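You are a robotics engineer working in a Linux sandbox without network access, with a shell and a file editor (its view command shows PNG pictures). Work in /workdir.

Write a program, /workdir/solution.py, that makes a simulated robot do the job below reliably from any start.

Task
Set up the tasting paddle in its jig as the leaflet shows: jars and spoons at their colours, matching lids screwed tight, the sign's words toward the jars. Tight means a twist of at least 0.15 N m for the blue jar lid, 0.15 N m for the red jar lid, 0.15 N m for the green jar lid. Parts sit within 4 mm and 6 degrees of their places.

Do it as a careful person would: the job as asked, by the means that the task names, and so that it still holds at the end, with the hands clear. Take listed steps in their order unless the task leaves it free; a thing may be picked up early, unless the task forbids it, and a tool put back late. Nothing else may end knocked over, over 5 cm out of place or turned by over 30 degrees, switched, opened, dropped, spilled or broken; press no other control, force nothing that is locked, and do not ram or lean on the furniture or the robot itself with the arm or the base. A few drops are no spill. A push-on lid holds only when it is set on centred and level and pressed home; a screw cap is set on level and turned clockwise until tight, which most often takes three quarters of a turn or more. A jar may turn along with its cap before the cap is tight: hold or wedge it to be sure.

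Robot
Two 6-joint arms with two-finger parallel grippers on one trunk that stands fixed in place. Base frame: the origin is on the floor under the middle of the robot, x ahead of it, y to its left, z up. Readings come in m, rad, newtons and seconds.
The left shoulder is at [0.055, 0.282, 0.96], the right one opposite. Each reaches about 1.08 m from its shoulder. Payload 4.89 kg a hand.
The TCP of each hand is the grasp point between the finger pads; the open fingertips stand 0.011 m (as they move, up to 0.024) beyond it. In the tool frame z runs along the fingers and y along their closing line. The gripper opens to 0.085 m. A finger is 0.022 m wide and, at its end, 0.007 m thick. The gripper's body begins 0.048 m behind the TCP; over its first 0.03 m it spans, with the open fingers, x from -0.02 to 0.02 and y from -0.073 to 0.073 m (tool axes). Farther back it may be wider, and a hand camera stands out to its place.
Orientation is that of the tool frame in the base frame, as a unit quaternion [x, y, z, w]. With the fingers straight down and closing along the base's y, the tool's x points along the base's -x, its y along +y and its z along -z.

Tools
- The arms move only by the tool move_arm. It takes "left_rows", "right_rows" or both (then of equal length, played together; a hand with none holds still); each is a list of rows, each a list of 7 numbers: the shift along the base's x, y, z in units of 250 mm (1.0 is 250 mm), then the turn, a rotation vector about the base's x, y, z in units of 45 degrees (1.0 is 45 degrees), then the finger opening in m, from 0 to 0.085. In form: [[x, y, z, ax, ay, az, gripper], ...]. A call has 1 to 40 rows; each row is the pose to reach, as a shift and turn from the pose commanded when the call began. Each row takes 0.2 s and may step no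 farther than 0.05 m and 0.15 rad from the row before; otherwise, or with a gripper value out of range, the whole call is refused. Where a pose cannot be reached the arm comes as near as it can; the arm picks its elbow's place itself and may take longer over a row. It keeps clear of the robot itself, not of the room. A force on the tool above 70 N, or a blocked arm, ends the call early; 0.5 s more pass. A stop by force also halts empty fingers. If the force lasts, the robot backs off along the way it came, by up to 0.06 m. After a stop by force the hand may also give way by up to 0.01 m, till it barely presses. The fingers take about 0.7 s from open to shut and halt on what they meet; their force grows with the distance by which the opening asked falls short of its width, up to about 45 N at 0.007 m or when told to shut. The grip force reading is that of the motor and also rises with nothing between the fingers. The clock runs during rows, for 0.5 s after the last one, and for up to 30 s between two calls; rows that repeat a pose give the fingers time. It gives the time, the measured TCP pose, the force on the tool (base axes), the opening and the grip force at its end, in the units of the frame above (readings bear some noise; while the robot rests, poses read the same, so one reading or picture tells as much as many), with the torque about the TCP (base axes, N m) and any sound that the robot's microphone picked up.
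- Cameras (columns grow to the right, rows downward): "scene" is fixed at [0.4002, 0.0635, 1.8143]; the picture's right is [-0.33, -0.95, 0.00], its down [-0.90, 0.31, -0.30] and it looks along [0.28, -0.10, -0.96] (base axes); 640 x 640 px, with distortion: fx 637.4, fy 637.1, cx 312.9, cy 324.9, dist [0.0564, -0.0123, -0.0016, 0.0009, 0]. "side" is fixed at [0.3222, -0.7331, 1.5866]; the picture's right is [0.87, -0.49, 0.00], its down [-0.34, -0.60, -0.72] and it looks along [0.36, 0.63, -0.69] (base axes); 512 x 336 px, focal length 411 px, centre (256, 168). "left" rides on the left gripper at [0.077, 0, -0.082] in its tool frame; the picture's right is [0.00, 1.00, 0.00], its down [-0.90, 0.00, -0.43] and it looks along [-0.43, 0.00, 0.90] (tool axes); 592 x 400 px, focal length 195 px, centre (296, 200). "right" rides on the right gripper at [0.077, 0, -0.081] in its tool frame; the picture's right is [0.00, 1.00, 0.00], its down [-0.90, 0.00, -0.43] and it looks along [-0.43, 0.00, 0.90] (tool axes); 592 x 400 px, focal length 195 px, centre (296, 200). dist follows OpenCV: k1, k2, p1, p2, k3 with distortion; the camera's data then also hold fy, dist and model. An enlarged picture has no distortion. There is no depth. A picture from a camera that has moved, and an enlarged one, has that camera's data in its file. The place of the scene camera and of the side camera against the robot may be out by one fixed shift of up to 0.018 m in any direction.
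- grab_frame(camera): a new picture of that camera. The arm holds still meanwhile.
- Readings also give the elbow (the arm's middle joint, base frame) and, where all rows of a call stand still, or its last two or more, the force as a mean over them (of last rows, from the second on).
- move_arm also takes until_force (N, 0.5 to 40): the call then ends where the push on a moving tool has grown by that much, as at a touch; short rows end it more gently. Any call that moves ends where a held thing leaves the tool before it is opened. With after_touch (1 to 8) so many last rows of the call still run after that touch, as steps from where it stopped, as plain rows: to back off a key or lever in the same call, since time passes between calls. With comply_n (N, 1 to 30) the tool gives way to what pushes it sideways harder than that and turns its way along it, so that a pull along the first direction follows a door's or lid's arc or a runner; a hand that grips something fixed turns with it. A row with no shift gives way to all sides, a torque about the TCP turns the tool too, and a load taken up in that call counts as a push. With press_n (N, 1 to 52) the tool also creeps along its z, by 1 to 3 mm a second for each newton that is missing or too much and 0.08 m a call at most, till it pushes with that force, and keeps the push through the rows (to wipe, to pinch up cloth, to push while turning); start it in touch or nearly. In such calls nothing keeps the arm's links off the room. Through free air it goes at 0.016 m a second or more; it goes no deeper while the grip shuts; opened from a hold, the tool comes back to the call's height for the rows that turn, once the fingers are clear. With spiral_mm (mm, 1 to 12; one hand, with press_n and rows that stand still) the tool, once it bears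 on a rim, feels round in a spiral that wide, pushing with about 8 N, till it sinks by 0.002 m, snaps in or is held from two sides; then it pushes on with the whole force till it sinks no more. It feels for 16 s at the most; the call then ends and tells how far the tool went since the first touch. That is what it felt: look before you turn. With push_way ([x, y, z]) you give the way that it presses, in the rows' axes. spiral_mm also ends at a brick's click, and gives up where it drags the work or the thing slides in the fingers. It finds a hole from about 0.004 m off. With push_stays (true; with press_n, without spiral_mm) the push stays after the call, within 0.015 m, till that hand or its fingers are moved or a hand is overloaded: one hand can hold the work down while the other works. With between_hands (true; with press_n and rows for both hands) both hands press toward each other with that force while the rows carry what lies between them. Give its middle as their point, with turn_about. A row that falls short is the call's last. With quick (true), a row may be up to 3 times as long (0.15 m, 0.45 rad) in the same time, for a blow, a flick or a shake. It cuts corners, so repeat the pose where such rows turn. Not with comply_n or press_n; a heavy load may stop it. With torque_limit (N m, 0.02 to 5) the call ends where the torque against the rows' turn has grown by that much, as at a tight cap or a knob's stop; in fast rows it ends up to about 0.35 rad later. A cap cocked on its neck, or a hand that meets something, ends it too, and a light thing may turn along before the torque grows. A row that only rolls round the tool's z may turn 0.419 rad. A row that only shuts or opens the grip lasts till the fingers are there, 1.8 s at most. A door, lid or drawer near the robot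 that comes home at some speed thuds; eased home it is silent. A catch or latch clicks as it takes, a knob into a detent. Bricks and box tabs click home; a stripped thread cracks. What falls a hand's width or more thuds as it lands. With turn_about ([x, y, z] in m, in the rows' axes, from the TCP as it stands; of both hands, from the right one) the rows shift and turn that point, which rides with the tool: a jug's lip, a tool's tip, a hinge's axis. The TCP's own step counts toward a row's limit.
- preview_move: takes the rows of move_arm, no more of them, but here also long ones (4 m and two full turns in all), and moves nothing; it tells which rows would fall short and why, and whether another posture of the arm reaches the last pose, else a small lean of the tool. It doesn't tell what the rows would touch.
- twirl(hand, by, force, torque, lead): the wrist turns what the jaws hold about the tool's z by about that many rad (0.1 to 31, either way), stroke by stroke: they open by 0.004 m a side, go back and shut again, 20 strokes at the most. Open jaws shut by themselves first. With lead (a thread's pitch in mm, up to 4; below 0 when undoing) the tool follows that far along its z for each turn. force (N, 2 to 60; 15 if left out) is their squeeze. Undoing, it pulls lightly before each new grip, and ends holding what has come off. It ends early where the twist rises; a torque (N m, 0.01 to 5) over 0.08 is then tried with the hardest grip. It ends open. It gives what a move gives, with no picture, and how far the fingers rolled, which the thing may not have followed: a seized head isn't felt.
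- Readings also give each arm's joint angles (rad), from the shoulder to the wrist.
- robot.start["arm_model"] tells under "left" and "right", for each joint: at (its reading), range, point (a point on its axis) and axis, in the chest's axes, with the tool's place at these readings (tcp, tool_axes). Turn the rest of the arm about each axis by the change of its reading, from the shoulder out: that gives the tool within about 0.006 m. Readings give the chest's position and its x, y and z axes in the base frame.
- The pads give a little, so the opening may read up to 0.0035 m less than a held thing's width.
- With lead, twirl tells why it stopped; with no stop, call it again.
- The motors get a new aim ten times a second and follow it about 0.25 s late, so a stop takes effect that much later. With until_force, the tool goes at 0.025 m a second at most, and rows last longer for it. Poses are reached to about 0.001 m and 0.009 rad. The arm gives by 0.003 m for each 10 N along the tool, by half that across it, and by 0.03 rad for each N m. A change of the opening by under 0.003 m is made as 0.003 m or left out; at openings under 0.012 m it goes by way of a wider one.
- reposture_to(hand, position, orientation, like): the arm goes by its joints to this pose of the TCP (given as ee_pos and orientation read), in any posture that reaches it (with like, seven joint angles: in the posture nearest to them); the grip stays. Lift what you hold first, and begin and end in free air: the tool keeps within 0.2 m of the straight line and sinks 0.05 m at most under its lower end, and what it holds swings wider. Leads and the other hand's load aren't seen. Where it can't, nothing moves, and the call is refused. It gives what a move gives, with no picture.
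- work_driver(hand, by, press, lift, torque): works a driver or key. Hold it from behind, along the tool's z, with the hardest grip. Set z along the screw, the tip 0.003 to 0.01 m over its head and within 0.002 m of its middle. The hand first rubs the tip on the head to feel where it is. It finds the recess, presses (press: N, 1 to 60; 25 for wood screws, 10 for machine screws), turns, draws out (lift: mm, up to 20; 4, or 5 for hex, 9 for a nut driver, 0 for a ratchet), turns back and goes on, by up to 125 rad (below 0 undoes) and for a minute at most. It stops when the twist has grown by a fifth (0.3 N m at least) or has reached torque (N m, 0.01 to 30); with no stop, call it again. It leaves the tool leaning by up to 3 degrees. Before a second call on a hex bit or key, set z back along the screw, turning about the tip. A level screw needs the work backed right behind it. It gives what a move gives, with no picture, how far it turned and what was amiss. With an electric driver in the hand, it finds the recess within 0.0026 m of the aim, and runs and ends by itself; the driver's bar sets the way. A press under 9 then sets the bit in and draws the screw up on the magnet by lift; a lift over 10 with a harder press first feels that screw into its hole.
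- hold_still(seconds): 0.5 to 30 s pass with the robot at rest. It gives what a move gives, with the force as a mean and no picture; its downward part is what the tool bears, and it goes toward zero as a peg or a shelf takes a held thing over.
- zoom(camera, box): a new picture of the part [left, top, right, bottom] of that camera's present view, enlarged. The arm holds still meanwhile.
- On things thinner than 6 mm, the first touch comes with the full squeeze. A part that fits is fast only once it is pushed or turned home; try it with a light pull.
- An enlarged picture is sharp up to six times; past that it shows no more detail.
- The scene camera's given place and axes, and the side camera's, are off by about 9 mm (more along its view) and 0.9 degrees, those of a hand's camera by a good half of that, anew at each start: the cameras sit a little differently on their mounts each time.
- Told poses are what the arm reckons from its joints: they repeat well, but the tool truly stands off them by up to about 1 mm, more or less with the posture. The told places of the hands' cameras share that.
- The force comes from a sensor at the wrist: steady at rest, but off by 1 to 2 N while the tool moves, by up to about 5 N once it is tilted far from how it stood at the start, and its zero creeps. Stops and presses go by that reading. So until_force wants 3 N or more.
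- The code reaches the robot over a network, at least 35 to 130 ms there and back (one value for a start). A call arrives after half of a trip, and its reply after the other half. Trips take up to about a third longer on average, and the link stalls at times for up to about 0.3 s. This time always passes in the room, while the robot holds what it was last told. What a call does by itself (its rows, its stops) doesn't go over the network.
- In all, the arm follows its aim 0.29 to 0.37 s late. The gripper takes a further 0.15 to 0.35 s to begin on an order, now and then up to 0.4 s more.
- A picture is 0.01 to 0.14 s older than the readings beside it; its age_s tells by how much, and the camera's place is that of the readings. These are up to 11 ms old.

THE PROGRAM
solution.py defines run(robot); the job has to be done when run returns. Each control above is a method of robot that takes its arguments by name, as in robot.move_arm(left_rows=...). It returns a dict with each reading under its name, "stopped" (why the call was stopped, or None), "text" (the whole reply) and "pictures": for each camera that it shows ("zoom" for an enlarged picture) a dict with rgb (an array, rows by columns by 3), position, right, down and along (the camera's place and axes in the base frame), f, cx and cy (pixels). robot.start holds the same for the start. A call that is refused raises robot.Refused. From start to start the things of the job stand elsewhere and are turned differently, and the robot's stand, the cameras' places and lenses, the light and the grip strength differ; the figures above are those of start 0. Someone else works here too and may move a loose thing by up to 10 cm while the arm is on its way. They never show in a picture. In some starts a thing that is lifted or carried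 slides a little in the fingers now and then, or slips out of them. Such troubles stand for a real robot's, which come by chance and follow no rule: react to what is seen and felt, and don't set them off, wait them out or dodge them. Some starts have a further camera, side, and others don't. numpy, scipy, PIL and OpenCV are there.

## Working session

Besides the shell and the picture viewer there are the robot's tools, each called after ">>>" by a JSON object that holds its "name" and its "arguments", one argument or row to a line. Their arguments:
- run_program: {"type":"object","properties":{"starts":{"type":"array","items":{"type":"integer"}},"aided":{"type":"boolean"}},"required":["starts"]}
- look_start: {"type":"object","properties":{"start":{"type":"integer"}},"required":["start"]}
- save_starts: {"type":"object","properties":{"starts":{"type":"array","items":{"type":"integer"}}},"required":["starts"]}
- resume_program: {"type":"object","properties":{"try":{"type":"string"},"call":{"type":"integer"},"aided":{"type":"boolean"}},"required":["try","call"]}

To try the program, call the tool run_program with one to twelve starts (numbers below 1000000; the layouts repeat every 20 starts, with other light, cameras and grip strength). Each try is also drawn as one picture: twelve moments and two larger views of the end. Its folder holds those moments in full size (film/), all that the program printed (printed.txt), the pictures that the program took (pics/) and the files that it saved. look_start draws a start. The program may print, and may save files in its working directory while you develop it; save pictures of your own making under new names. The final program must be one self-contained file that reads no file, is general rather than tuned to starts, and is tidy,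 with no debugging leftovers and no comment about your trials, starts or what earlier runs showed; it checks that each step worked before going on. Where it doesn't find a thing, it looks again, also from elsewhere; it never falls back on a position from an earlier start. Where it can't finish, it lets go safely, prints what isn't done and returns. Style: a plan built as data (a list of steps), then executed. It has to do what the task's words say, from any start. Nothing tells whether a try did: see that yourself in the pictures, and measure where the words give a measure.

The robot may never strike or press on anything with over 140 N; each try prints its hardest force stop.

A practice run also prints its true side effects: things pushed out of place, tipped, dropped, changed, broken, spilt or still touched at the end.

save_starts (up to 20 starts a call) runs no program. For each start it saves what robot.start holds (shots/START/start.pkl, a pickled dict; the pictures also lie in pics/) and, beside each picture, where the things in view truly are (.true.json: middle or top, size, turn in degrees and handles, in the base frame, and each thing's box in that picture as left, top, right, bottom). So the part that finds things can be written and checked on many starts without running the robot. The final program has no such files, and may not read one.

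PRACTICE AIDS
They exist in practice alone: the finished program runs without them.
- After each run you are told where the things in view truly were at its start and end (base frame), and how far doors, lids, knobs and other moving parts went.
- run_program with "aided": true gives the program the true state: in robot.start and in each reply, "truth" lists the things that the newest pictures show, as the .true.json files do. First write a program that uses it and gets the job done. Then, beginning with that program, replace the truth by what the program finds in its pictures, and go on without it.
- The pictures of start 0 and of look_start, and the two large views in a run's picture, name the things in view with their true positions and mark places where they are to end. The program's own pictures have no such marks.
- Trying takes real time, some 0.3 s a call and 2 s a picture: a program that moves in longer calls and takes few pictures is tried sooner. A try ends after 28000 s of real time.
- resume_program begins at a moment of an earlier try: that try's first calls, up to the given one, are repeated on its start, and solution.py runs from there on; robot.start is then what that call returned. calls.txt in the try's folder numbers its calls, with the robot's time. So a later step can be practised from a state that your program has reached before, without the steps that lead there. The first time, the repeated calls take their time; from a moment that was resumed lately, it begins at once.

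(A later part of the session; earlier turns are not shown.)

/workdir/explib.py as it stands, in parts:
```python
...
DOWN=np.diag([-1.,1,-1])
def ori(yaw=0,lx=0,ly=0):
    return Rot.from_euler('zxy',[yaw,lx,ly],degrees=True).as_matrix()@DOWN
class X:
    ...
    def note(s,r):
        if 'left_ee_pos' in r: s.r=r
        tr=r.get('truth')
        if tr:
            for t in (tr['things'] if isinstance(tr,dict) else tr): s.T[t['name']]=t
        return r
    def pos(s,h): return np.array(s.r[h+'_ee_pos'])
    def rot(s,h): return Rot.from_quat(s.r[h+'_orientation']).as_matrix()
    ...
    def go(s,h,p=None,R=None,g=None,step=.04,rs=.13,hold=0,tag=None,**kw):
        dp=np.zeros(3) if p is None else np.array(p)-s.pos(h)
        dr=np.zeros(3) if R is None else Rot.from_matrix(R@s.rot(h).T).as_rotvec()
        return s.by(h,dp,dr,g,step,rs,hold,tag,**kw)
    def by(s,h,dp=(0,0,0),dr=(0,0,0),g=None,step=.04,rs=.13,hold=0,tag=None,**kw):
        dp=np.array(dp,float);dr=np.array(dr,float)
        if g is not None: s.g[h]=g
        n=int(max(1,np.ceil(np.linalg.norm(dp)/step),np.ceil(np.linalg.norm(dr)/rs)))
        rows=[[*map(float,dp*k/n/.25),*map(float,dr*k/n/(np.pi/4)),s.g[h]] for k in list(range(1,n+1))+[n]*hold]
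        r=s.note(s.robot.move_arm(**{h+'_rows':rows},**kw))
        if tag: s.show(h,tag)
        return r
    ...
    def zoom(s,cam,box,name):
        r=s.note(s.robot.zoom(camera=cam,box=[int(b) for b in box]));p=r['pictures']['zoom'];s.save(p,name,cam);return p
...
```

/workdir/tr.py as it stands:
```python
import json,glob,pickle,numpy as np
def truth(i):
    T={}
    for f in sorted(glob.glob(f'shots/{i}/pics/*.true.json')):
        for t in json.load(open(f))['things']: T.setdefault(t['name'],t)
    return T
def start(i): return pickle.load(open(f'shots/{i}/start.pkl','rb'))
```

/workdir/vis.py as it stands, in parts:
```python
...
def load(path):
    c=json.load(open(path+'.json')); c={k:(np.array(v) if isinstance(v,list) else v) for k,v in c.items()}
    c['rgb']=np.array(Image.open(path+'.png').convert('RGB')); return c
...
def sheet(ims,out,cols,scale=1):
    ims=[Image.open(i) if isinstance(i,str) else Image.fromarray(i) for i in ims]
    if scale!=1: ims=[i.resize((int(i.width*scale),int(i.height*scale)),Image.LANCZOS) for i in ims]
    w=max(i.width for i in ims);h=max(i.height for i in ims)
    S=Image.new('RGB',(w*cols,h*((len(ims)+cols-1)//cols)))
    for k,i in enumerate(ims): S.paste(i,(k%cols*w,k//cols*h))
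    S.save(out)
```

>>> {"name": "run_program", "arguments": {
  "starts": [9],
  "aided": true
}}

```text
start 9: the program ran to its end; ended at 103 s after 46 calls; force stops 0; side effects: none; picture: runs/003_start9/film.png
truly, at the start (base frame, m): blue sample jar middle [0.619, 0.197, 0.773], turned 1.0 degrees; blue tasting spoon middle [0.763, -0.345, 0.798], turned -90.0 degrees; red sample jar middle [0.64, 0.321, 0.773], turned 66.0 degrees; red tasting spoon middle [0.763, -0.225, 0.798], turned -90.0 degrees; green sample jar middle [0.535, 0.185, 0.773], turned -23.0 degrees; green tasting spoon middle [0.763, -0.285, 0.798], turned -90.0 degrees; tasting sign middle [0.783, 0.235, 0.8], turned -90.0 degrees; blue jar lid middle [0.53, -0.254, 0.755], turned -113.0 degrees; red jar lid middle [0.595, -0.413, 0.747], turned 127.0 degrees; green jar lid middle [0.677, -0.209, 0.755], turned 97.0 degrees; tasting board middle [0.675, -0.025, 0.752], turned -90.0 degrees; walnut paddle middle [0.71, -0.025, 0.761], turned -90.0 degrees
truly, at the end (base frame, m): blue sample jar middle [0.619, 0.197, 0.773], turned 1.0 degrees; blue tasting spoon middle [0.763, -0.345, 0.797], turned -90.0 degrees; red sample jar middle [0.64, 0.321, 0.773], turned 66.0 degrees; red tasting spoon middle [0.763, -0.225, 0.797], turned -90.0 degrees; green sample jar middle [0.693, -0.102, 0.783], turned 18.0 degrees; green tasting spoon middle [0.763, -0.285, 0.797], turned -90.0 degrees; tasting sign middle [0.783, 0.235, 0.8], turned -90.0 degrees; blue jar lid middle [0.53, -0.254, 0.755], turned -113.0 degrees; red jar lid middle [0.595, -0.413, 0.747], turned 127.0 degrees; green jar lid middle [0.693, -0.102, 0.807], turned -58.0 degrees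; walnut paddle middle [0.71, -0.025, 0.761], turned -90.0 degrees; tasting board middle [0.675, -0.025, 0.752], turned -90.0 degrees; tasting leaflet middle [1.004, -0.105, 0.873], turned -97.0 degrees
 0.783], 'size': [0.044, 0.044, 0.05], 'yaw': -22.0, 'tilt': 0, 'foot_top_z': [0.758, 0.808]}
twirl t 59.6 [ 0.6939 -0.1032  0.8249] [-52.11  -0.31   0.15] F [0.5, -0.2, 0.3] T [0.01, 0.07, 0.01] o 0.0671 0.1 None [('fingers rolled', 3.002), ('strokes', 3)]
 .01, 0.07, 0.01]
right_opening: 0.0671
right_grasp_force: 0.1
right_joint angles: [0.274, 0.695, 0.0, 1.47, 2.159, 1.576, 1.183]
right_elbow: [0.3199, -0.339, 1.2871]
chest position: [0.0001, -0.0, 0.96]
chest axes: [[1.0, 0.0, 0.0], [0.0, 1.0, 0.0], [0.0, 0.0, 1.0]]
fingers rolled: 3.002
strokes: 3
{'name': 'green jar lid', 'centre': [0.694, -0.103, 0.808], 'size': [0.046, 0.046, 0.014], 'yaw': -74.0, 'tilt': 0, 'foot_top_z': [0.801, 0.815]} {'name': 'green sample jar', 'centre': [0.694, -0.103, 0.783], 'size': [0.044, 0.044, 0.05], 'yaw': -121.0, 'tilt': 0, 'foot_top_z': [0.758, 0.808]}
twirl t 76.6 [ 0.6936 -0.1025  0.8249] [-103.97   -0.6     0.4 ] F [0.3, -0.1, 0.1] T [-0.01, 0.02, 0.01] o 0.0671 0.0 None [('fingers rolled', 3.002), ('strokes', 2)]
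 01, 0.02, 0.01]
right_opening: 0.0671
right_grasp_force: 0.0
right_joint angles: [0.278, 0.696, 0.0, 1.464, 2.152, 1.58, 2.093]
right_elbow: [0.3198, -0.3391, 1.2857]
chest position: [0.0001, -0.0, 0.96]
chest axes: [[1.0, 0.0, 0.0], [0.0, 1.0, 0.0], [0.0, 0.0, 1.0]]
fingers rolled: 3.002
strokes: 2
{'name': 'green jar lid', 'centre': [0.693, -0.103, 0.807], 'size': [0.046, 0.046, 0.014], 'yaw': 114.0, 'tilt': 0, 'foot_top_z': [0.8, 0.814]} {'name': 'green sample jar', 'centre': [0.693, -0.103, 0.783], 'size': [0.044, 0.044, 0.05], 'yaw': 135.0, 'tilt': 0, 'foot_top_z': [0.758, 0.808]}
twirl t 101.5 [ 0.6932 -0.1023  0.8243] [-96.33  -0.19   0.9 ] F [-0.1, 0.0, 0.0] T [0.01, -0.01, 0.01] o 0.0671 0.0 None [('fingers rolled', 3.002), ('strokes', 3)]
 , -0.01, 0.01]
right_opening: 0.0671
right_grasp_force: 0.0
right_joint angles: [0.274, 0.698, 0.0, 1.461, 2.143, 1.571, 1.955]
right_elbow: [0.3209, -0.3392, 1.2851]
chest position: [0.0001, -0.0, 0.96]
chest axes: [[1.0, 0.0, 0.0], [0.0, 1.0, 0.0], [0.0, 0.0, 1.0]]
fingers rolled: 3.002
strokes: 3
{'name': 'green jar lid', 'centre': [0.693, -0.102, 0.807], 'size': [0.046, 0.046, 0.014], 'yaw': -58.0, 'tilt': 0, 'foot_top_z': [0.8, 0.814]} {'name': 'green sample jar', 'centre': [0.693, -0.102, 0.783], 'size': [0.044, 0.044, 0.05], 'yaw': 18.0, 'tilt': 0, 'foot_top_z': [0.758, 0.808]}
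up t 102.8 [ 0.6938 -0.1023  0.9042] [-96.33  -0.19   0.9 ] F [0.3, -0.2, -0.3] T [-0.02, 0.03, -0.01] o 0.0603 0.0 None []
```

```bash
cd /workdir; grep -v -E "^(left|right|chest)" runs/003_start9/printed.txt | head -60 | cut -c1-420; cat >> vis.py <<'E'
import pickle,glob,os
def pk(path): return pickle.load(open(path if path.endswith('.pkl') else path+'.pkl','rb'))
def psheet(d,names,out,cols,scale=1):
    ims=[]
    for n in names:
        im=pk(f'{d}/{n}')['rgb'].copy(); cv2.putText(im,n,(5,20),0,.6,(255,255,0),2); ims.append(im)
    sheet(ims,out,cols,scale)
E
python3 -c "
from vis import *
psheet('runs/003_start9','a_over a_overz a_down a_held a_heldz a_recz b_overz b_held b_heldz b_jarz b_side b_side2'.split(),'tmp/a.png',3)"
```

```text
<class 'list'>
{'stopped': None, 'text': 'left hand would fall short: row 2 (row 2: joint 3 at its end (1 is at the shoulder); short by 0.167 m and 0.0 rad; no clear posture reaches the last pose from here)', 'left hand would fall short': 'row 2 (row 2: joint 3 at its end (1 is at the shoulder); short by 0.167 m and 0.0 rad; no clear posture reaches the last pose from here)', 'truth': [{'name': 'blue sample jar', 'centre': [0.619, 
r t 1.9 [ 0.677  -0.2594  0.9501] [0.   0.11 0.11] F [-0.4, 0.7, 0.2] T [-0.12, -0.07, 0.01] o 0.0853 0.0 None []
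over t 3.8 [0.5355 0.1845 0.8597] [0. 0. 0.] F [-0.1, 0.0, -0.1] T [-0.05, 0.01, 0.02] o 0.0853 0.0 None []
over2 t 4.7 [0.5347 0.1855 0.8598] [ 0.   -0.11  0.  ] F [0.5, -0.1, -0.1] T [-0.01, 0.07, 0.0] o 0.0853 0.0 None []
down t 6.6 [0.5346 0.1848 0.7926] [ 0.   -0.11  0.  ] F [0.4, 0.4, 0.0] T [-0.08, 0.05, 0.01] o 0.0853 0.0 None []
grip t 8.5 [0.5346 0.1846 0.7925] [ 0.   -0.11  0.  ] F [0.3, 0.3, 0.1] T [-0.08, 0.05, 0.02] o 0.0439 31.1 None []
t: 8.5
lift t 9.6 [0.5353 0.1844 0.8527] [ 0.   -0.11  0.  ] F [0.2, -0.1, -1.3] T [-0.04, 0.06, -0.02] o 0.0439 30.8 None []
overrec t 12.4 [ 0.6929 -0.1028  0.85  ] [-0.11 -0.11  0.  ] F [-0.1, -0.5, -1.1] T [0.03, 0.01, -0.01] o 0.0439 31.3 None []
overrec t 13.4 [ 0.6944 -0.1028  0.8233] [-0.    0.34 -0.11] F [-0.5, -0.6, -1.2] T [0.05, -0.08, -0.01] o 0.0439 31.0 None []
overrec t 14.3 [ 0.6947 -0.1023  0.8222] [-0.11 -0.11  0.  ] F [0.0, -0.8, -1.1] T [0.1, 0.03, 0.01] o 0.0439 31.4 None []
ins t 16.4 [ 0.6936 -0.1036  0.8172] [-0.11 -0.11  0.  ] F [-0.9, -0.1, 0.4] T [-0.02, 0.08, 0.02] o 0.0439 31.7 stopped in row 6 (left hand): the force on the tool changed by as much as was asked; the commanded pose now lies on the row's line, as far along as the tool got [('stopped in row 6 (left hand)', "the force on the tool changed by as much as was asked; the commanded pose now lies on the row's line, as far al
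{'name': 'green sample jar', 'centre': [0.695, -0.103, 0.798], 'size': [0.044, 0.044, 0.05], 'yaw': -23.0, 'tilt': 0, 'foot_top_z': [0.772, 0.823]}
spiral t 24.6 [ 0.6916 -0.104   0.8029] [ 1.03 -0.11 -0.57] F [0.2, -0.1, -0.2] T [-0.07, 0.11, 0.0] o 0.0439 30.9 stopped in row 4 (left hand): it sank and bears again, or is held from two sides; the commanded pose is now the measured one [('the left tool went since the first touch', [-0.002, -0.0005, 0.0002]), ('stopped in row 4 (left hand)', 'it sank and bears again, or is held from two sides; the commanded pose i
t: 24.6
the left tool went since the first touch: [-0.002, -0.0005, 0.0002]
stopped in row 4 (left hand): it sank and bears again, or is held from two sides; the commanded pose is now the measured one
open t 25.7 [ 0.6916 -0.104   0.8029] [ 1.03 -0.11 -0.57] F [0.4, 0.2, -0.6] T [-0.06, 0.08, 0.0] o 0.0601 0.0 None []
up t 26.8 [ 0.6925 -0.1036  0.8829] [ 1.03 -0.11 -0.57] F [-0.1, -0.2, -0.8] T [0.01, -0.01, -0.01] o 0.0601 0.0 None []
{'name': 'green sample jar', 'centre': [0.693, -0.103, 0.783], 'size': [0.044, 0.044, 0.05], 'yaw': -22.0, 'tilt': 0, 'foot_top_z': [0.758, 0.808]}
away t 29.9 [0.5993 0.3    0.9504] [ 1.03 -0.34 -0.69] F [-0.2, -0.6, -0.2] T [0.06, -0.01, -0.01] o 0.0601 0.0 None []
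overlid t 31.4 [ 0.6772 -0.2083  0.8303] [ 0.   -0.11  0.  ] F [0.0, -0.4, 0.1] T [0.07, -0.01, 0.01] o 0.0705 0.0 None []
overlid t 32.4 [ 0.677  -0.2098  0.8295] [0. 0. 0.] F [0.2, -0.2, 0.3] T [0.03, 0.02, 0.03] o 0.0705 0.1 None []
down t 34.0 [ 0.6771 -0.2087  0.7721] [0. 0. 0.] F [0.1, -0.5, 0.3] T [0.04, 0.02, 0.02] o 0.0699 0.0 None []
grip t 35.5 [ 0.6771 -0.2087  0.772 ] [0. 0. 0.] F [0.0, -0.1, 0.0] T [0.01, -0.02, 0.0] o 0.0452 28.5 None []
lift t 36.7 [ 0.6764 -0.209   0.8517] [0.   0.11 0.11] F [0.1, -0.3, -0.8] T [0.01, -0.01, 0.0] o 0.0452 28.9 None []
{'name': 'green jar lid', 'centre': [0.677, -0.209, 0.835], 'size': [0.046, 0.046, 0.014], 'yaw': 97.0, 'tilt': 0, 'foot_top_z': [0.828, 0.842]}
overjar t 38.3 [ 0.6946 -0.103   0.8502] [0. 0. 0.] F [0.5, -0.4, -0.2] T [0.04, 0.02, 0.0] o 0.0452 28.8 None []
overjar t 39.2 [ 0.6937 -0.1028  0.837 ] [0.   0.11 0.  ] F [-0.2, -0.3, 0.0] T [0.04, -0.03, 0.0] o 0.0452 28.7 None []
touch t 41.8 [ 0.6934 -0.103   0.8258] [0. 0. 0.] F [0.2, 0.0, 1.0] T [-0.01, 0.03, 0.01] o 0.0452 28.5 stopped in row 9 (right hand): the force on the tool changed by as much as was asked; the commanded pose now lies on the row's line, as far along as the tool got [('stopped in row 9 (right hand)', "the force on the tool changed by as much as was asked; the commanded pose now lies on the row's line, as far along as 
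{'name': 'green jar lid', 'centre': [0.693, -0.103, 0.809], 'size': [0.046, 0.046, 0.014], 'yaw': 98.0, 'tilt': 0, 'foot_top_z': [0.802, 0.816]} {'name': 'green sample jar', 'centre': [0.693, -0.103, 0.783], 'size': [0.044, 0.044, 0.05], 'yaw': -22.0, 'tilt': 0, 'foot_top_z': [0.758, 0.808]}
twirl t 59.6 [ 0.6939 -0.1032  0.8249] [-52.11  -0.31   0.15] F [0.5, -0.2, 0.3] T [0.01, 0.07, 0.01] o 0.0671 0.1 None [('fingers rolled', 3.002), ('strokes', 3)]
 .01, 0.07, 0.01]
fingers rolled: 3.002
strokes: 3
{'name': 'green jar lid', 'centre': [0.694, -0.103, 0.808], 'size': [0.046, 0.046, 0.014], 'yaw': -74.0, 'tilt': 0, 'foot_top_z': [0.801, 0.815]} {'name': 'green sample jar', 'centre': [0.694, -0.103, 0.783], 'size': [0.044, 0.044, 0.05], 'yaw': -121.0, 'tilt': 0, 'foot_top_z': [0.758, 0.808]}
twirl t 76.6 [ 0.6936 -0.1025  0.8249] [-103.97   -0.6     0.4 ] F [0.3, -0.1, 0.1] T [-0.01, 0.02, 0.01] o 0.0671 0.0 None [('fingers rolled', 3.002), ('strokes', 2)]
 01, 0.02, 0.01]
fingers rolled: 3.002
strokes: 2
{'name': 'green jar lid', 'centre': [0.693, -0.103, 0.807], 'size': [0.046, 0.046, 0.014], 'yaw': 114.0, 'tilt': 0, 'foot_top_z': [0.8, 0.814]} {'name': 'green sample jar', 'centre': [0.693, -0.103, 0.783], 'size': [0.044, 0.044, 0.05], 'yaw': 135.0, 'tilt': 0, 'foot_top_z': [0.758, 0.808]}
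twirl t 101.5 [ 0.6932 -0.1023  0.8243] [-96.33  -0.19   0.9 ] F [-0.1, 0.0, 0.0] T [0.01, -0.01, 0.01] o 0.0671 0.0 None [('fingers rolled', 3.002), ('strokes', 3)]
 , -0.01, 0.01]
fingers rolled: 3.002
strokes: 3
{'name': 'green jar lid', 'centre': [0.693, -0.102, 0.807], 'size': [0.046, 0.046, 0.014], 'yaw': -58.0, 'tilt': 0, 'foot_top_z': [0.8, 0.814]} {'name': 'green sample jar', 'centre': [0.693, -0.102, 0.783], 'size': [0.044, 0.044, 0.05], 'yaw': 18.0, 'tilt': 0, 'foot_top_z': [0.758, 0.808]}
up t 102.8 [ 0.6938 -0.1023  0.9042] [-96.33  -0.19   0.9 ] F [0.3, -0.2, -0.3] T [-0.02, 0.03, -0.01] o 0.0603 0.0 None []
```

View /workdir/tmp/a.png

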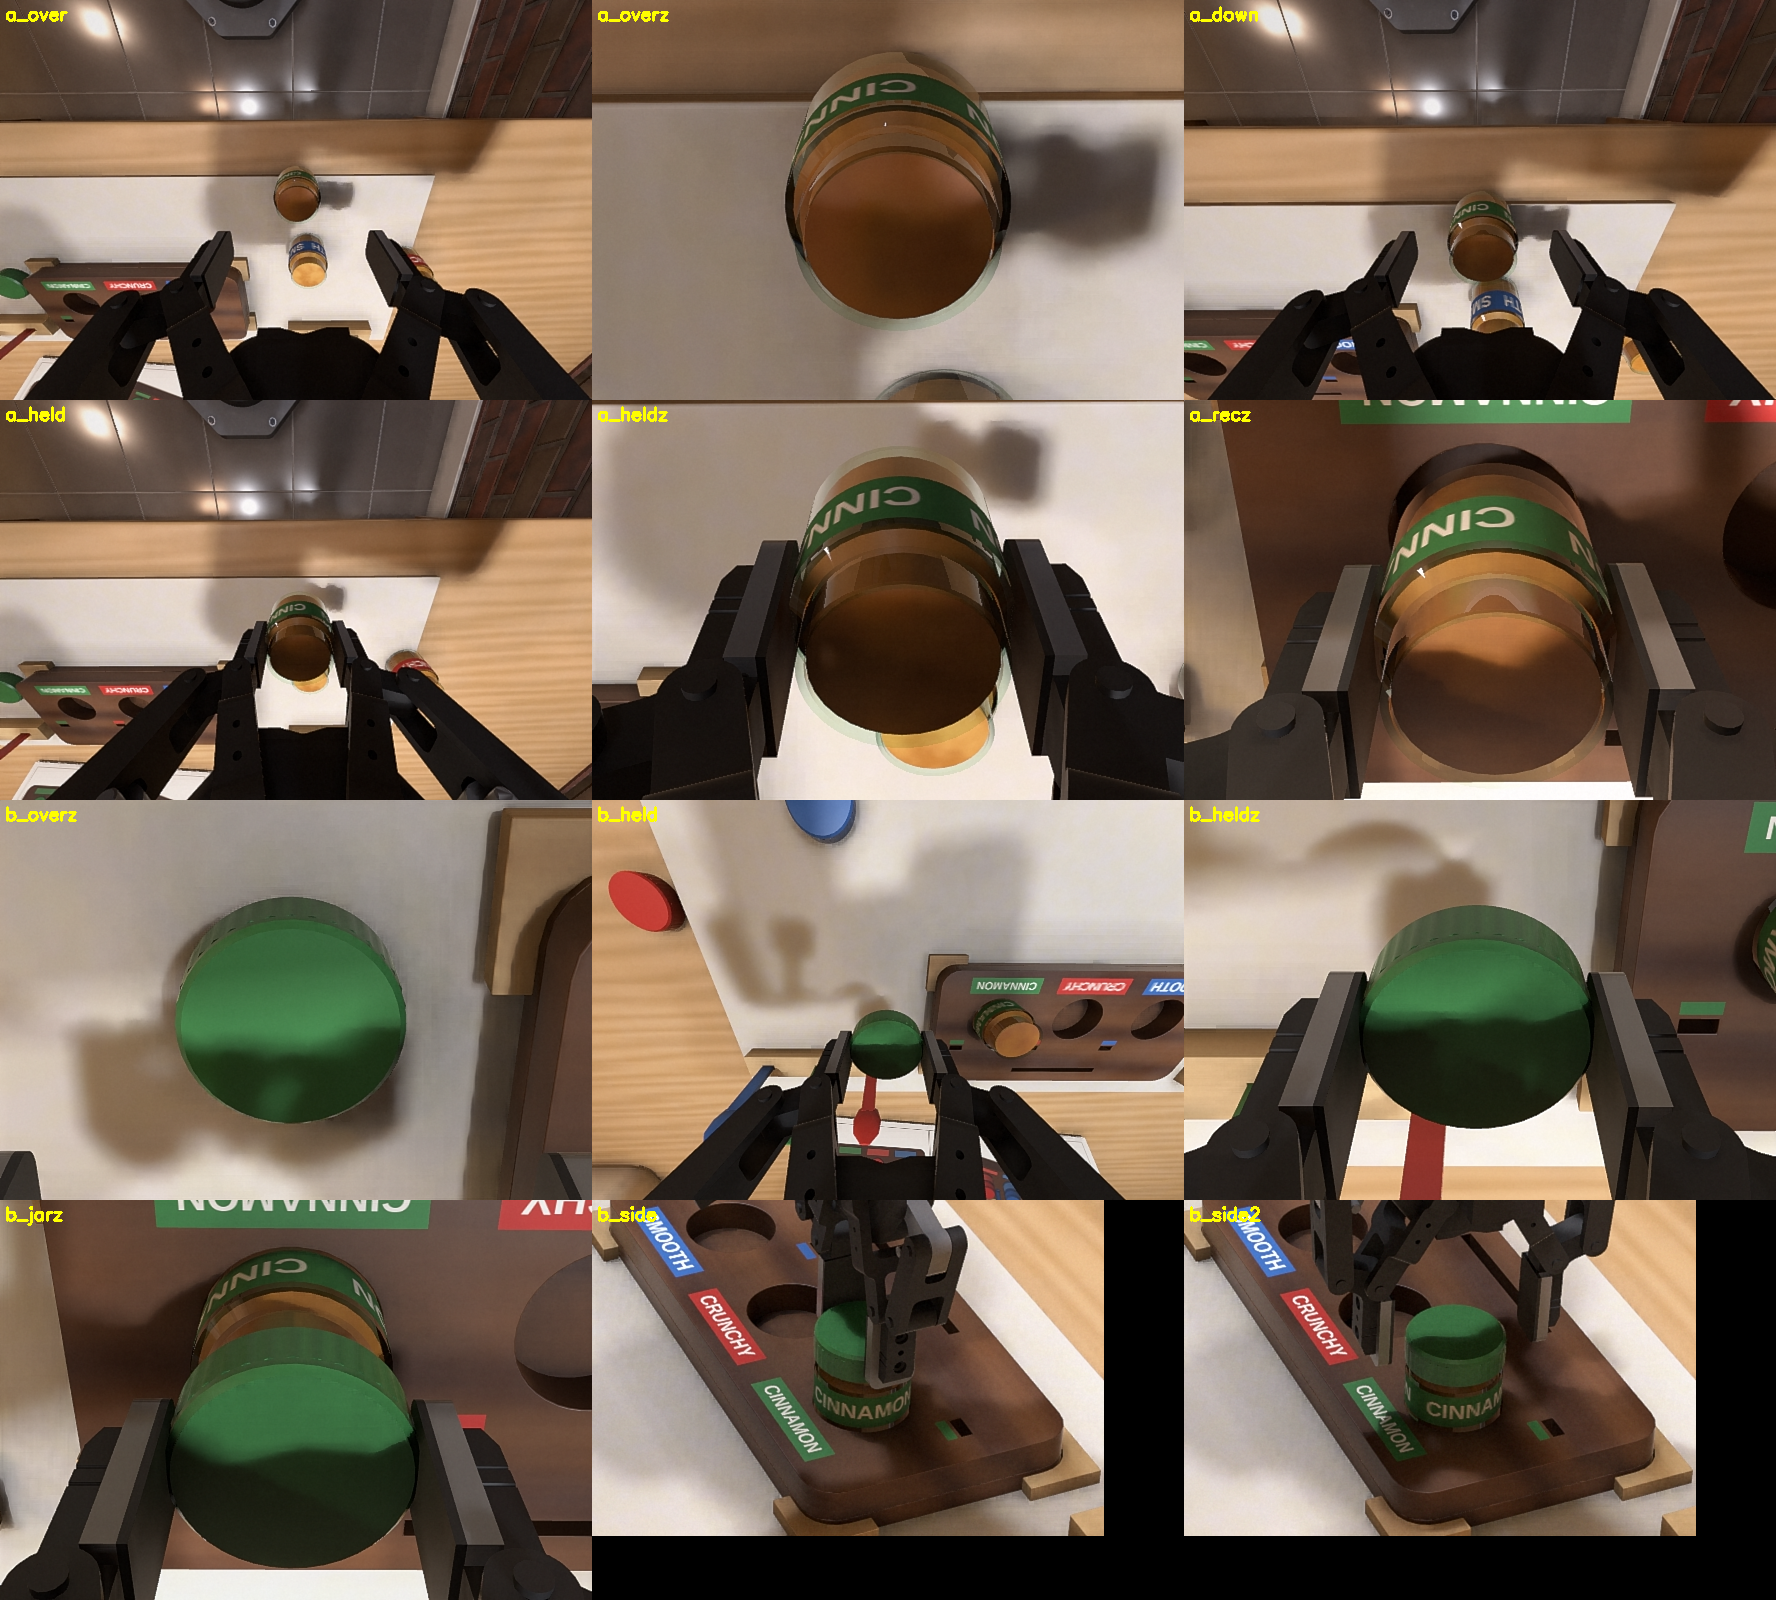

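```bash
cd /workdir; sed -n 34,46p runs/003_start9/calls.txt | cut -c1-100; cat > e2.py <<'E'
def run(robot):
    x=X(robot);L,Rr='left','right'
    x.g[Rr]=0.0
    def st(tag):
        r=x.r;a,b=x.T['green jar lid'],x.T['green sample jar']
        print(tag,r['t'],x.pos(Rr),Rot.from_matrix(x.rot(Rr)@DOWN.T).as_euler('zxy',degrees=True).round(1),r['right_ft_force'],r['right_wrist_torque'],r['right_opening'],r['right_grasp_force'],'lid',a['yaw'],a['centre'][2],a['tilt'],'jar',b['yaw'],'rel',(a['yaw']-b['yaw'])%360,(r['stopped'] or '')[:90])
    def look(): x.note(robot.zoom(camera='right',box=[250,180,350,280]))
    x.go(Rr,g=0.0);look();st('grip')
    for s in range(3):
        for k in range(4):
            x.by(Rr,dr=[0,0,-.8],rs=.1,press_n=30,torque_limit=.35);look();st(f'turn{s}{k}')
        z=x.pos(Rr)[2]
        x.go(Rr,g=.06);look();st('open')
        x.by(Rr,dr=[0,0,3.2],rs=.3);
        x.go(Rr,g=0);look();st('regrip')
    x.go(Rr,g=.06);x.by(Rr,[0,0,.05]);look();st('end')
E
cat explib.py e2.py > solution.py
```

```text
34 39.2 s move_arm
35 39.4 s zoom
36 41.8 s move_arm
37 41.9 s zoom
38 42.0 s zoom
39 59.6 s twirl
40 59.7 s zoom
41 76.6 s twirl
42 76.8 s zoom
43 101.5 s twirl
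44 101.7 s zoom
45 102.8 s move_arm
46 102.9 s zoom
```

>>> {"name": "resume_program", "arguments": {
  "try": "runs/003_start9",
  "call": 36,
  "aided": true
}}

```text
start 9: the program ran to its end; ended at 90 s after 44 calls; force stops 0; side effects: none; picture: runs/004_start9/film.png
truly, at the start (base frame, m): blue sample jar middle [0.619, 0.197, 0.773], turned 1.0 degrees; blue tasting spoon middle [0.763, -0.345, 0.798], turned -90.0 degrees; red sample jar middle [0.64, 0.321, 0.773], turned 66.0 degrees; red tasting spoon middle [0.763, -0.225, 0.798], turned -90.0 degrees; green sample jar middle [0.535, 0.185, 0.773], turned -23.0 degrees; green tasting spoon middle [0.763, -0.285, 0.798], turned -90.0 degrees; tasting sign middle [0.783, 0.235, 0.8], turned -90.0 degrees; blue jar lid middle [0.53, -0.254, 0.755], turned -113.0 degrees; red jar lid middle [0.595, -0.413, 0.747], turned 127.0 degrees; green jar lid middle [0.677, -0.209, 0.755], turned 97.0 degrees; tasting board middle [0.675, -0.025, 0.752], turned -90.0 degrees; walnut paddle middle [0.71, -0.025, 0.761], turned -90.0 degrees
truly, at the end (base frame, m): blue sample jar middle [0.619, 0.197, 0.773], turned 1.0 degrees; blue tasting spoon middle [0.763, -0.345, 0.797], turned -90.0 degrees; red sample jar middle [0.64, 0.321, 0.773], turned 66.0 degrees; red tasting spoon middle [0.763, -0.225, 0.797], turned -90.0 degrees; green sample jar middle [0.695, -0.103, 0.783], turned 36.0 degrees; green tasting spoon middle [0.763, -0.285, 0.797], turned -90.0 degrees; tasting sign middle [0.783, 0.235, 0.8], turned -90.0 degrees; blue jar lid middle [0.53, -0.254, 0.755], turned -113.0 degrees; red jar lid middle [0.595, -0.413, 0.747], turned 127.0 degrees; green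 jar lid middle [0.695, -0.103, 0.807], turned -23.0 degrees; walnut paddle middle [0.71, -0.025, 0.761], turned -90.0 degrees; tasting board middle [0.675, -0.025, 0.752], turned -90.0 degrees; tasting leaflet middle [1.004, -0.105, 0.873], turned -97.0 degrees
07, -0.04] 0.0447 30.2 lid 52.0 0.807 0 jar 53.0 rel 359.0 stopped in row 2 (right hand): the torque grew by the amount asked; the commanded pose is 
turn11 65.4 [ 0.6964 -0.1028  0.7961] [12.3  0.2 -0.4] [-0.1, -0.8, 4.1] [-0.07, 0.01, -0.06] 0.0447 30.3 lid 43.0 0.808 1 jar 52.0 rel 351.0 stopped in row 3 (right hand): the torque grew by the amount asked; the commanded pose is 
turn12 66.9 [ 0.6964 -0.103   0.7961] [ 4.   0.  -0.7] [0.4, -1.8, 2.6] [0.0, 0.0, 0.02] 0.0447 30.4 lid 34.0 0.808 2 jar 49.0 rel 345.0 stopped in row 3 (right hand): the torque grew by the amount asked; the commanded pose is 
turn13 68.5 [ 0.6974 -0.1033  0.7959] [-11.4  -0.3  -0.7] [-0.5, -1.9, 4.6] [0.02, -0.01, -0.01] 0.0447 30.7 lid 19.0 0.808 3 jar 44.0 rel 335.0 stopped in row 4 (right hand): the torque grew by the amount asked; the commanded pose is 
open 70.6 [ 0.6974 -0.1034  0.7959] [-11.2  -0.1  -0.6] [0.0, 0.0, 0.0] [0.0, 0.0, 0.0] 0.0595 0.0 lid 19.0 0.807 0 jar 44.0 rel 335.0 
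regrip 75.9 [ 0.6978 -0.1029  0.7962] [172.2   0.    0.7] [-0.2, 0.0, 2.3] [-0.03, 0.0, 0.03] 0.0447 31.6 lid 19.0 0.807 0 jar 44.0 rel 335.0 
turn20 77.5 [ 0.6988 -0.1041  0.7958] [157.2   0.    0. ] [-0.5, -2.2, 3.9] [0.07, -0.05, 0.0] 0.0447 31.5 lid 5.0 0.807 0 jar 44.0 rel 321.0 stopped in row 4 (right hand): the torque grew by the amount asked; the commanded pose is 
turn21 79.1 [ 0.6989 -0.1054  0.796 ] [144.8  -0.1  -0.1] [-4.0, -2.9, 4.6] [0.02, 0.03, -0.09] 0.0447 31.5 lid -8.0 0.807 1 jar 36.0 rel 316.0 stopped in row 4 (right hand): the torque grew by the amount asked; the commanded pose is 
turn22 80.5 [ 0.6986 -0.1056  0.796 ] [137.2   0.    0. ] [-2.9, -2.3, 3.7] [-0.02, 0.02, -0.05] 0.0447 31.7 lid -15.0 0.807 1 jar 35.0 rel 310.0 stopped in row 4 (right hand): the torque grew by the amount asked; the commanded pose is 
turn23 81.9 [ 0.6984 -0.1061  0.7959] [129.9  -0.2  -0.2] [-0.6, -1.6, 3.9] [-0.08, 0.07, 0.01] 0.0447 31.8 lid -23.0 0.807 1 jar 36.0 rel 301.0 stopped in row 4 (right hand): the torque grew by the amount asked; the commanded pose is 
open 83.8 [ 0.6984 -0.1062  0.7959] [129.9  -0.   -0.1] [0.1, 0.4, -0.1] [-0.07, 0.0, 0.02] 0.0595 0.2 lid -23.0 0.807 0 jar 36.0 rel 301.0 
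regrip 87.4 [ 0.6981 -0.1034  0.796 ] [-169.    -0.1   -0.2] [-0.1, 2.8, 1.8] [0.04, 0.05, -0.03] 0.0452 31.1 lid -23.0 0.807 1 jar 36.0 rel 301.0 
end 90.1 [ 0.6982 -0.1045  0.8457] [-169.    -0.1   -0.2] [0.0, -0.1, -0.5] [0.01, -0.04, 0.0] 0.0601 0.1 lid -23.0 0.807 0 jar 36.0 rel 301.0
```

```bash
cd /workdir; head -8 runs/004_start9/printed.txt | cut -c1-220; ls runs/004_start9/film
```

```text
grip 42.7 [ 0.6937 -0.1028  0.8258] [0. 0. 0.] [0.4, 0.1, 0.4] [-0.03, 0.03, 0.01] 0.0452 29.1 lid 98.0 0.809 0 jar -22.0 rel 120.0 
turn00 45.2 [ 0.6949 -0.1035  0.8157] [-46.   -0.2  -0.4] [-4.6, -5.3, 23.9] [-0.13, 0.15, 0.07] 0.0447 27.7 lid 57.0 0.808 0 jar -23.0 rel 80.0 
turn01 47.7 [ 0.694  -0.1034  0.8031] [-91.5   0.    0. ] [-6.5, -2.6, 22.5] [-0.09, 0.23, 0.18] 0.0447 26.8 lid 11.0 0.808 0 jar -23.0 rel 34.0 
turn02 50.6 [ 0.695  -0.1032  0.7959] [-136.8    0.1    0. ] [-5.9, -4.1, 30.6] [0.09, 0.4, 0.33] 0.0445 25.6 lid -34.0 0.808 1 jar -35.0 rel 1.0 
turn03 53.1 [ 0.6955 -0.1031  0.796 ] [-159.3    0.2   -0.3] [-2.3, 1.9, 27.4] [-0.11, 0.22, 0.34] 0.0439 30.8 lid -56.0 0.808 1 jar -57.0 rel 1.0 
open 55.0 [ 0.6962 -0.1028  0.7958] [-159.3    0.    -0.2] [0.2, 0.3, 0.5] [-0.04, 0.03, -0.01] 0.0601 0.0 lid -56.0 0.807 0 jar -57.0 rel 1.0 
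regrip 62.8 [ 0.6959 -0.1027  0.796 ] [23.   0.2 -0.3] [-2.0, -3.1, 28.2] [-0.07, 0.15, -0.04] 0.0447 30.5 lid 53.0 0.807 0 jar 52.0 rel 1.0 
turn10 64.0 [ 0.6959 -0.1026  0.7961] [21.9  0.2 -0.4] [0.3, -0.2, 4.0] [-0.06, 0.07, -0.04] 0.0447 30.2 lid 52.0 0.807 0 jar 53.0 rel 359.0 stopped in row 2 (right hand): the torque grew by the amount asked; the command
00_0s.png
01_5s.png
02_25s.png
03_30s.png
04_36s.png
05_48s.png
06_53s.png
07_64s.png
08_71s.png
09_76s.png
10_87s.png
11_90s.png
```

```bash
cd /workdir; cat > e2.py <<'E'
def run(robot):
    x=X(robot);L,Rr='left','right'
    x.g[Rr]=0.0
    def st(tag):
        r=x.r;a,b=x.T['green jar lid'],x.T['green sample jar']
        print(tag,r['t'],x.pos(Rr),Rot.from_matrix(x.rot(Rr)@DOWN.T).as_euler('zxy',degrees=True).round(0)[0],r['right_ft_force'],r['right_wrist_torque'][2],r['right_opening'],'lid',a['yaw'],a['centre'][2],a['tilt'],'jar',b['yaw'],'rel',(a['yaw']-b['yaw'])%360,(r['stopped'] or '')[:40],r.get('sound',''))
    def look(): x.note(robot.zoom(camera='right',box=[250,180,350,280]))
    x.go(Rr,g=0.0);look();st('grip');z=x.pos(Rr)[2]
    for s,f in enumerate([8,8,12,16,19]):
        for k in range(4):
            x.by(Rr,dr=[0,0,-.6],rs=.1,press_n=f);look();st(f'f{f}')
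        x.go(Rr,g=.06)
        p=x.pos(Rr);p[2]=z-.001
        x.go(Rr,p);x.by(Rr,dr=[0,0,2.4],rs=.14);
        x.go(Rr,g=0);look();st('regrip')
    x.go(Rr,g=.06);x.by(Rr,[0,0,.05]);look();st('end')
E
cat explib.py e2.py > solution.py
```

```text
(no output)
```

>>> {"name": "resume_program", "arguments": {
  "try": "runs/003_start9",
  "call": 36,
  "aided": true
}}

```text
start 9: the program ran to its end; ended at 133 s after 70 calls; force stops 0; side effects: none; picture: runs/005_start9/film.png
truly, at the start (base frame, m): blue sample jar middle [0.619, 0.197, 0.773], turned 1.0 degrees; blue tasting spoon middle [0.763, -0.345, 0.798], turned -90.0 degrees; red sample jar middle [0.64, 0.321, 0.773], turned 66.0 degrees; red tasting spoon middle [0.763, -0.225, 0.798], turned -90.0 degrees; green sample jar middle [0.535, 0.185, 0.773], turned -23.0 degrees; green tasting spoon middle [0.763, -0.285, 0.798], turned -90.0 degrees; tasting sign middle [0.783, 0.235, 0.8], turned -90.0 degrees; blue jar lid middle [0.53, -0.254, 0.755], turned -113.0 degrees; red jar lid middle [0.595, -0.413, 0.747], turned 127.0 degrees; green jar lid middle [0.677, -0.209, 0.755], turned 97.0 degrees; tasting board middle [0.675, -0.025, 0.752], turned -90.0 degrees; walnut paddle middle [0.71, -0.025, 0.761], turned -90.0 degrees
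truly, at the end (base frame, m): blue sample jar middle [0.619, 0.197, 0.773], turned 1.0 degrees; blue tasting spoon middle [0.763, -0.345, 0.797], turned -90.0 degrees; red sample jar middle [0.64, 0.321, 0.773], turned 66.0 degrees; red tasting spoon middle [0.763, -0.225, 0.797], turned -90.0 degrees; green sample jar middle [0.695, -0.103, 0.783], turned 26.0 degrees; green tasting spoon middle [0.763, -0.285, 0.797], turned -90.0 degrees; tasting sign middle [0.783, 0.235, 0.8], turned -90.0 degrees; blue jar lid middle [0.53, -0.254, 0.755], turned -113.0 degrees; red jar lid middle [0.595, -0.413, 0.747], turned 127.0 degrees; green jar lid middle [0.695, -0.103, 0.805], turned 145.0 degrees; walnut paddle middle [0.711, -0.025, 0.761], turned -90.0 degrees; tasting board middle [0.675, -0.025, 0.752], turned -90.0 degrees; tasting leaflet middle [1.004, -0.105, 0.873], turned -97.0 degrees
0.0 0.807 0 jar -24.0 rel 344.0  
regrip 60.1 [ 0.6942 -0.1027  0.8214] -0.0 [0.3, -0.2, 0.6] 0.02 0.0452 lid -40.0 0.807 0 jar -24.0 rel 344.0  
f8 62.2 [ 0.6943 -0.1027  0.8209] -35.0 [-1.8, -0.6, 6.5] 0.05 0.0452 lid -74.0 0.807 0 jar -24.0 rel 310.0  
f8 64.2 [ 0.6943 -0.1028  0.8206] -69.0 [-1.4, -0.5, 6.2] 0.05 0.0452 lid -108.0 0.806 0 jar -24.0 rel 276.0  
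f8 66.3 [ 0.6942 -0.1028  0.8204] -103.0 [-1.2, -0.4, 5.8] 0.04 0.0452 lid -143.0 0.806 0 jar -24.0 rel 241.0  
f8 68.4 [ 0.6942 -0.1027  0.82  ] -138.0 [-1.4, -0.4, 6.1] 0.05 0.0452 lid -177.0 0.806 0 jar -25.0 rel 208.0  
regrip 77.5 [ 0.6938 -0.103   0.8213] -0.0 [0.7, 0.0, 0.2] 0.02 0.0455 lid -177.0 0.806 0 jar -25.0 rel 208.0  
f12 79.6 [ 0.694  -0.1026  0.8208] -34.0 [-2.7, -0.7, 10.2] 0.02 0.0455 lid 149.0 0.805 0 jar -25.0 rel 174.0  
f12 81.6 [ 0.6943 -0.1022  0.8204] -68.0 [-2.6, -1.1, 12.3] 0.09 0.0455 lid 114.0 0.805 0 jar -26.0 rel 140.0  
f12 83.7 [ 0.6943 -0.1025  0.8201] -103.0 [-0.6, -1.1, 12.4] 0.16 0.0455 lid 80.0 0.805 0 jar -50.0 rel 130.0  
f12 85.8 [ 0.6945 -0.1028  0.8196] -137.0 [0.0, -0.4, 11.6] 0.12 0.0455 lid 47.0 0.805 0 jar -83.0 rel 130.0  
regrip 95.1 [ 0.6939 -0.1029  0.8192] -0.0 [0.4, 0.1, 0.2] 0.01 0.0447 lid 47.0 0.805 0 jar -83.0 rel 130.0  
f16 97.2 [ 0.694  -0.1023  0.8189] -34.0 [-1.2, 0.8, 14.0] 0.16 0.0447 lid 13.0 0.805 0 jar -106.0 rel 119.0  
f16 99.3 [ 0.6946 -0.1023  0.8189] -68.0 [-3.5, -0.7, 17.1] 0.17 0.0447 lid -21.0 0.805 0 jar -141.0 rel 120.0  
f16 101.4 [ 0.6946 -0.1028  0.8189] -103.0 [-1.5, -0.6, 15.5] 0.17 0.0447 lid -56.0 0.805 0 jar -176.0 rel 120.0  
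f16 103.4 [ 0.6945 -0.1022  0.8189] -137.0 [-0.8, 0.9, 15.6] 0.14 0.0447 lid -90.0 0.805 0 jar 150.0 rel 120.0  
regrip 112.7 [ 0.694  -0.1027  0.8169] -0.0 [0.1, 0.1, 0.0] 0.01 0.0455 lid -90.0 0.805 0 jar 150.0 rel 120.0  
f19 114.8 [ 0.6948 -0.1025  0.8126] -34.0 [-1.9, -1.2, 18.6] 0.23 0.0447 lid -114.0 0.805 0 jar 126.0 rel 120.0  
f19 116.9 [ 0.6947 -0.1027  0.8121] -68.0 [-2.0, -1.4, 18.9] 0.22 0.0447 lid -147.0 0.805 0 jar 93.0 rel 120.0  
f19 119.0 [ 0.6946 -0.1027  0.8119] -103.0 [-1.8, -1.7, 18.9] 0.21 0.0447 lid 179.0 0.805 0 jar 59.0 rel 120.0  
f19 121.1 [ 0.6947 -0.1026  0.8116] -137.0 [-4.2, -0.3, 19.2] 0.25 0.0447 lid 145.0 0.805 0 jar 26.0 rel 119.0  
regrip 130.2 [ 0.6945 -0.1026  0.817 ] -0.0 [0.0, -0.2, 2.3] 0.02 0.0452 lid 145.0 0.805 0 jar 26.0 rel 119.0  
end 133.0 [ 0.6942 -0.1029  0.8661] -0.0 [0.2, -0.1, -0.2] -0.02 0.0603 lid 145.0 0.805 0 jar 26.0 rel 119.0
```

```bash
cd /workdir; head -12 runs/005_start9/printed.txt | cut -c1-220
```

```text
grip 42.7 [ 0.6937 -0.1028  0.8258] 0.0 [0.4, 0.1, 0.4] 0.01 0.0452 lid 98.0 0.809 0 jar -22.0 rel 120.0  
f8 44.8 [ 0.6939 -0.1028  0.8254] -34.0 [-1.3, -1.0, 6.9] 0.02 0.0452 lid 63.0 0.808 0 jar -23.0 rel 86.0  
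f8 46.8 [ 0.6937 -0.1031  0.825 ] -69.0 [-1.6, -0.5, 6.9] 0.04 0.0452 lid 29.0 0.808 0 jar -23.0 rel 52.0  
f8 48.9 [ 0.6937 -0.103   0.8246] -103.0 [-1.9, -0.4, 8.7] 0.03 0.0452 lid -5.0 0.808 0 jar -23.0 rel 18.0  
f8 51.0 [ 0.6939 -0.1029  0.8242] -137.0 [-1.7, -0.6, 8.8] 0.06 0.0452 lid -40.0 0.807 0 jar -24.0 rel 344.0  
regrip 60.1 [ 0.6942 -0.1027  0.8214] -0.0 [0.3, -0.2, 0.6] 0.02 0.0452 lid -40.0 0.807 0 jar -24.0 rel 344.0  
f8 62.2 [ 0.6943 -0.1027  0.8209] -35.0 [-1.8, -0.6, 6.5] 0.05 0.0452 lid -74.0 0.807 0 jar -24.0 rel 310.0  
f8 64.2 [ 0.6943 -0.1028  0.8206] -69.0 [-1.4, -0.5, 6.2] 0.05 0.0452 lid -108.0 0.806 0 jar -24.0 rel 276.0  
f8 66.3 [ 0.6942 -0.1028  0.8204] -103.0 [-1.2, -0.4, 5.8] 0.04 0.0452 lid -143.0 0.806 0 jar -24.0 rel 241.0  
f8 68.4 [ 0.6942 -0.1027  0.82  ] -138.0 [-1.4, -0.4, 6.1] 0.05 0.0452 lid -177.0 0.806 0 jar -25.0 rel 208.0  
regrip 77.5 [ 0.6938 -0.103   0.8213] -0.0 [0.7, 0.0, 0.2] 0.02 0.0455 lid -177.0 0.806 0 jar -25.0 rel 208.0  
f12 79.6 [ 0.694  -0.1026  0.8208] -34.0 [-2.7, -0.7, 10.2] 0.02 0.0455 lid 149.0 0.805 0 jar -25.0 rel 174.0  
```

```bash
cd /workdir
grep -n -E " (83|85|86|87)\.[0-9] s" runs/005_start9/calls.txt; cat > e2.py <<'E'
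def run(robot):
    x=X(robot);L,Rr='left','right'
    x.g[Rr]=0.0
    def st(tag):
        r=x.r;a,b=x.T['green jar lid'],x.T['green sample jar']
        print(tag,r['t'],x.pos(Rr),Rot.from_matrix(x.rot(Rr)@DOWN.T).as_euler('zxy',degrees=True).round(1),r['right_ft_force'],r['right_wrist_torque'],r['right_opening'],'lid',a['centre'][2],a['tilt'],'jar',b['yaw'],'rel',(a['yaw']-b['yaw'])%360,x.T['walnut paddle']['centre'],(r['stopped'] or '')[:40],r.get('sound',''))
    def look(): x.note(robot.zoom(camera='right',box=[150,100,450,300]))
    for side in [.0015,.003,.0045]:
        x.go(Rr,g=.06)
        x.go(Rr,[.6938,-.103,.8245]);x.go(Rr,[.6938,-.103,.8245],ori(20),rs=.14);
        x.go(Rr,g=0);look();st('regrip')
        x.by(Rr,hold=4,press_n=11);st('press')
        x.by(Rr,[0,side,0],hold=3,press_n=11);look();st(f'side{side}')
        for k in range(4):
            x.by(Rr,dr=[0,0,-.2],rs=.05,press_n=11);look();st('turn')
        x.by(Rr,[0,-side,.003]);
    x.go(Rr,g=.06);x.by(Rr,[0,0,.05]);look();st('end')
E
cat explib.py e2.py > solution.py
```

```text
69:69 83.7 s move_arm
70:70 83.9 s zoom
71:71 85.8 s move_arm
72:72 85.9 s zoom
73:73 87.7 s move_arm
```

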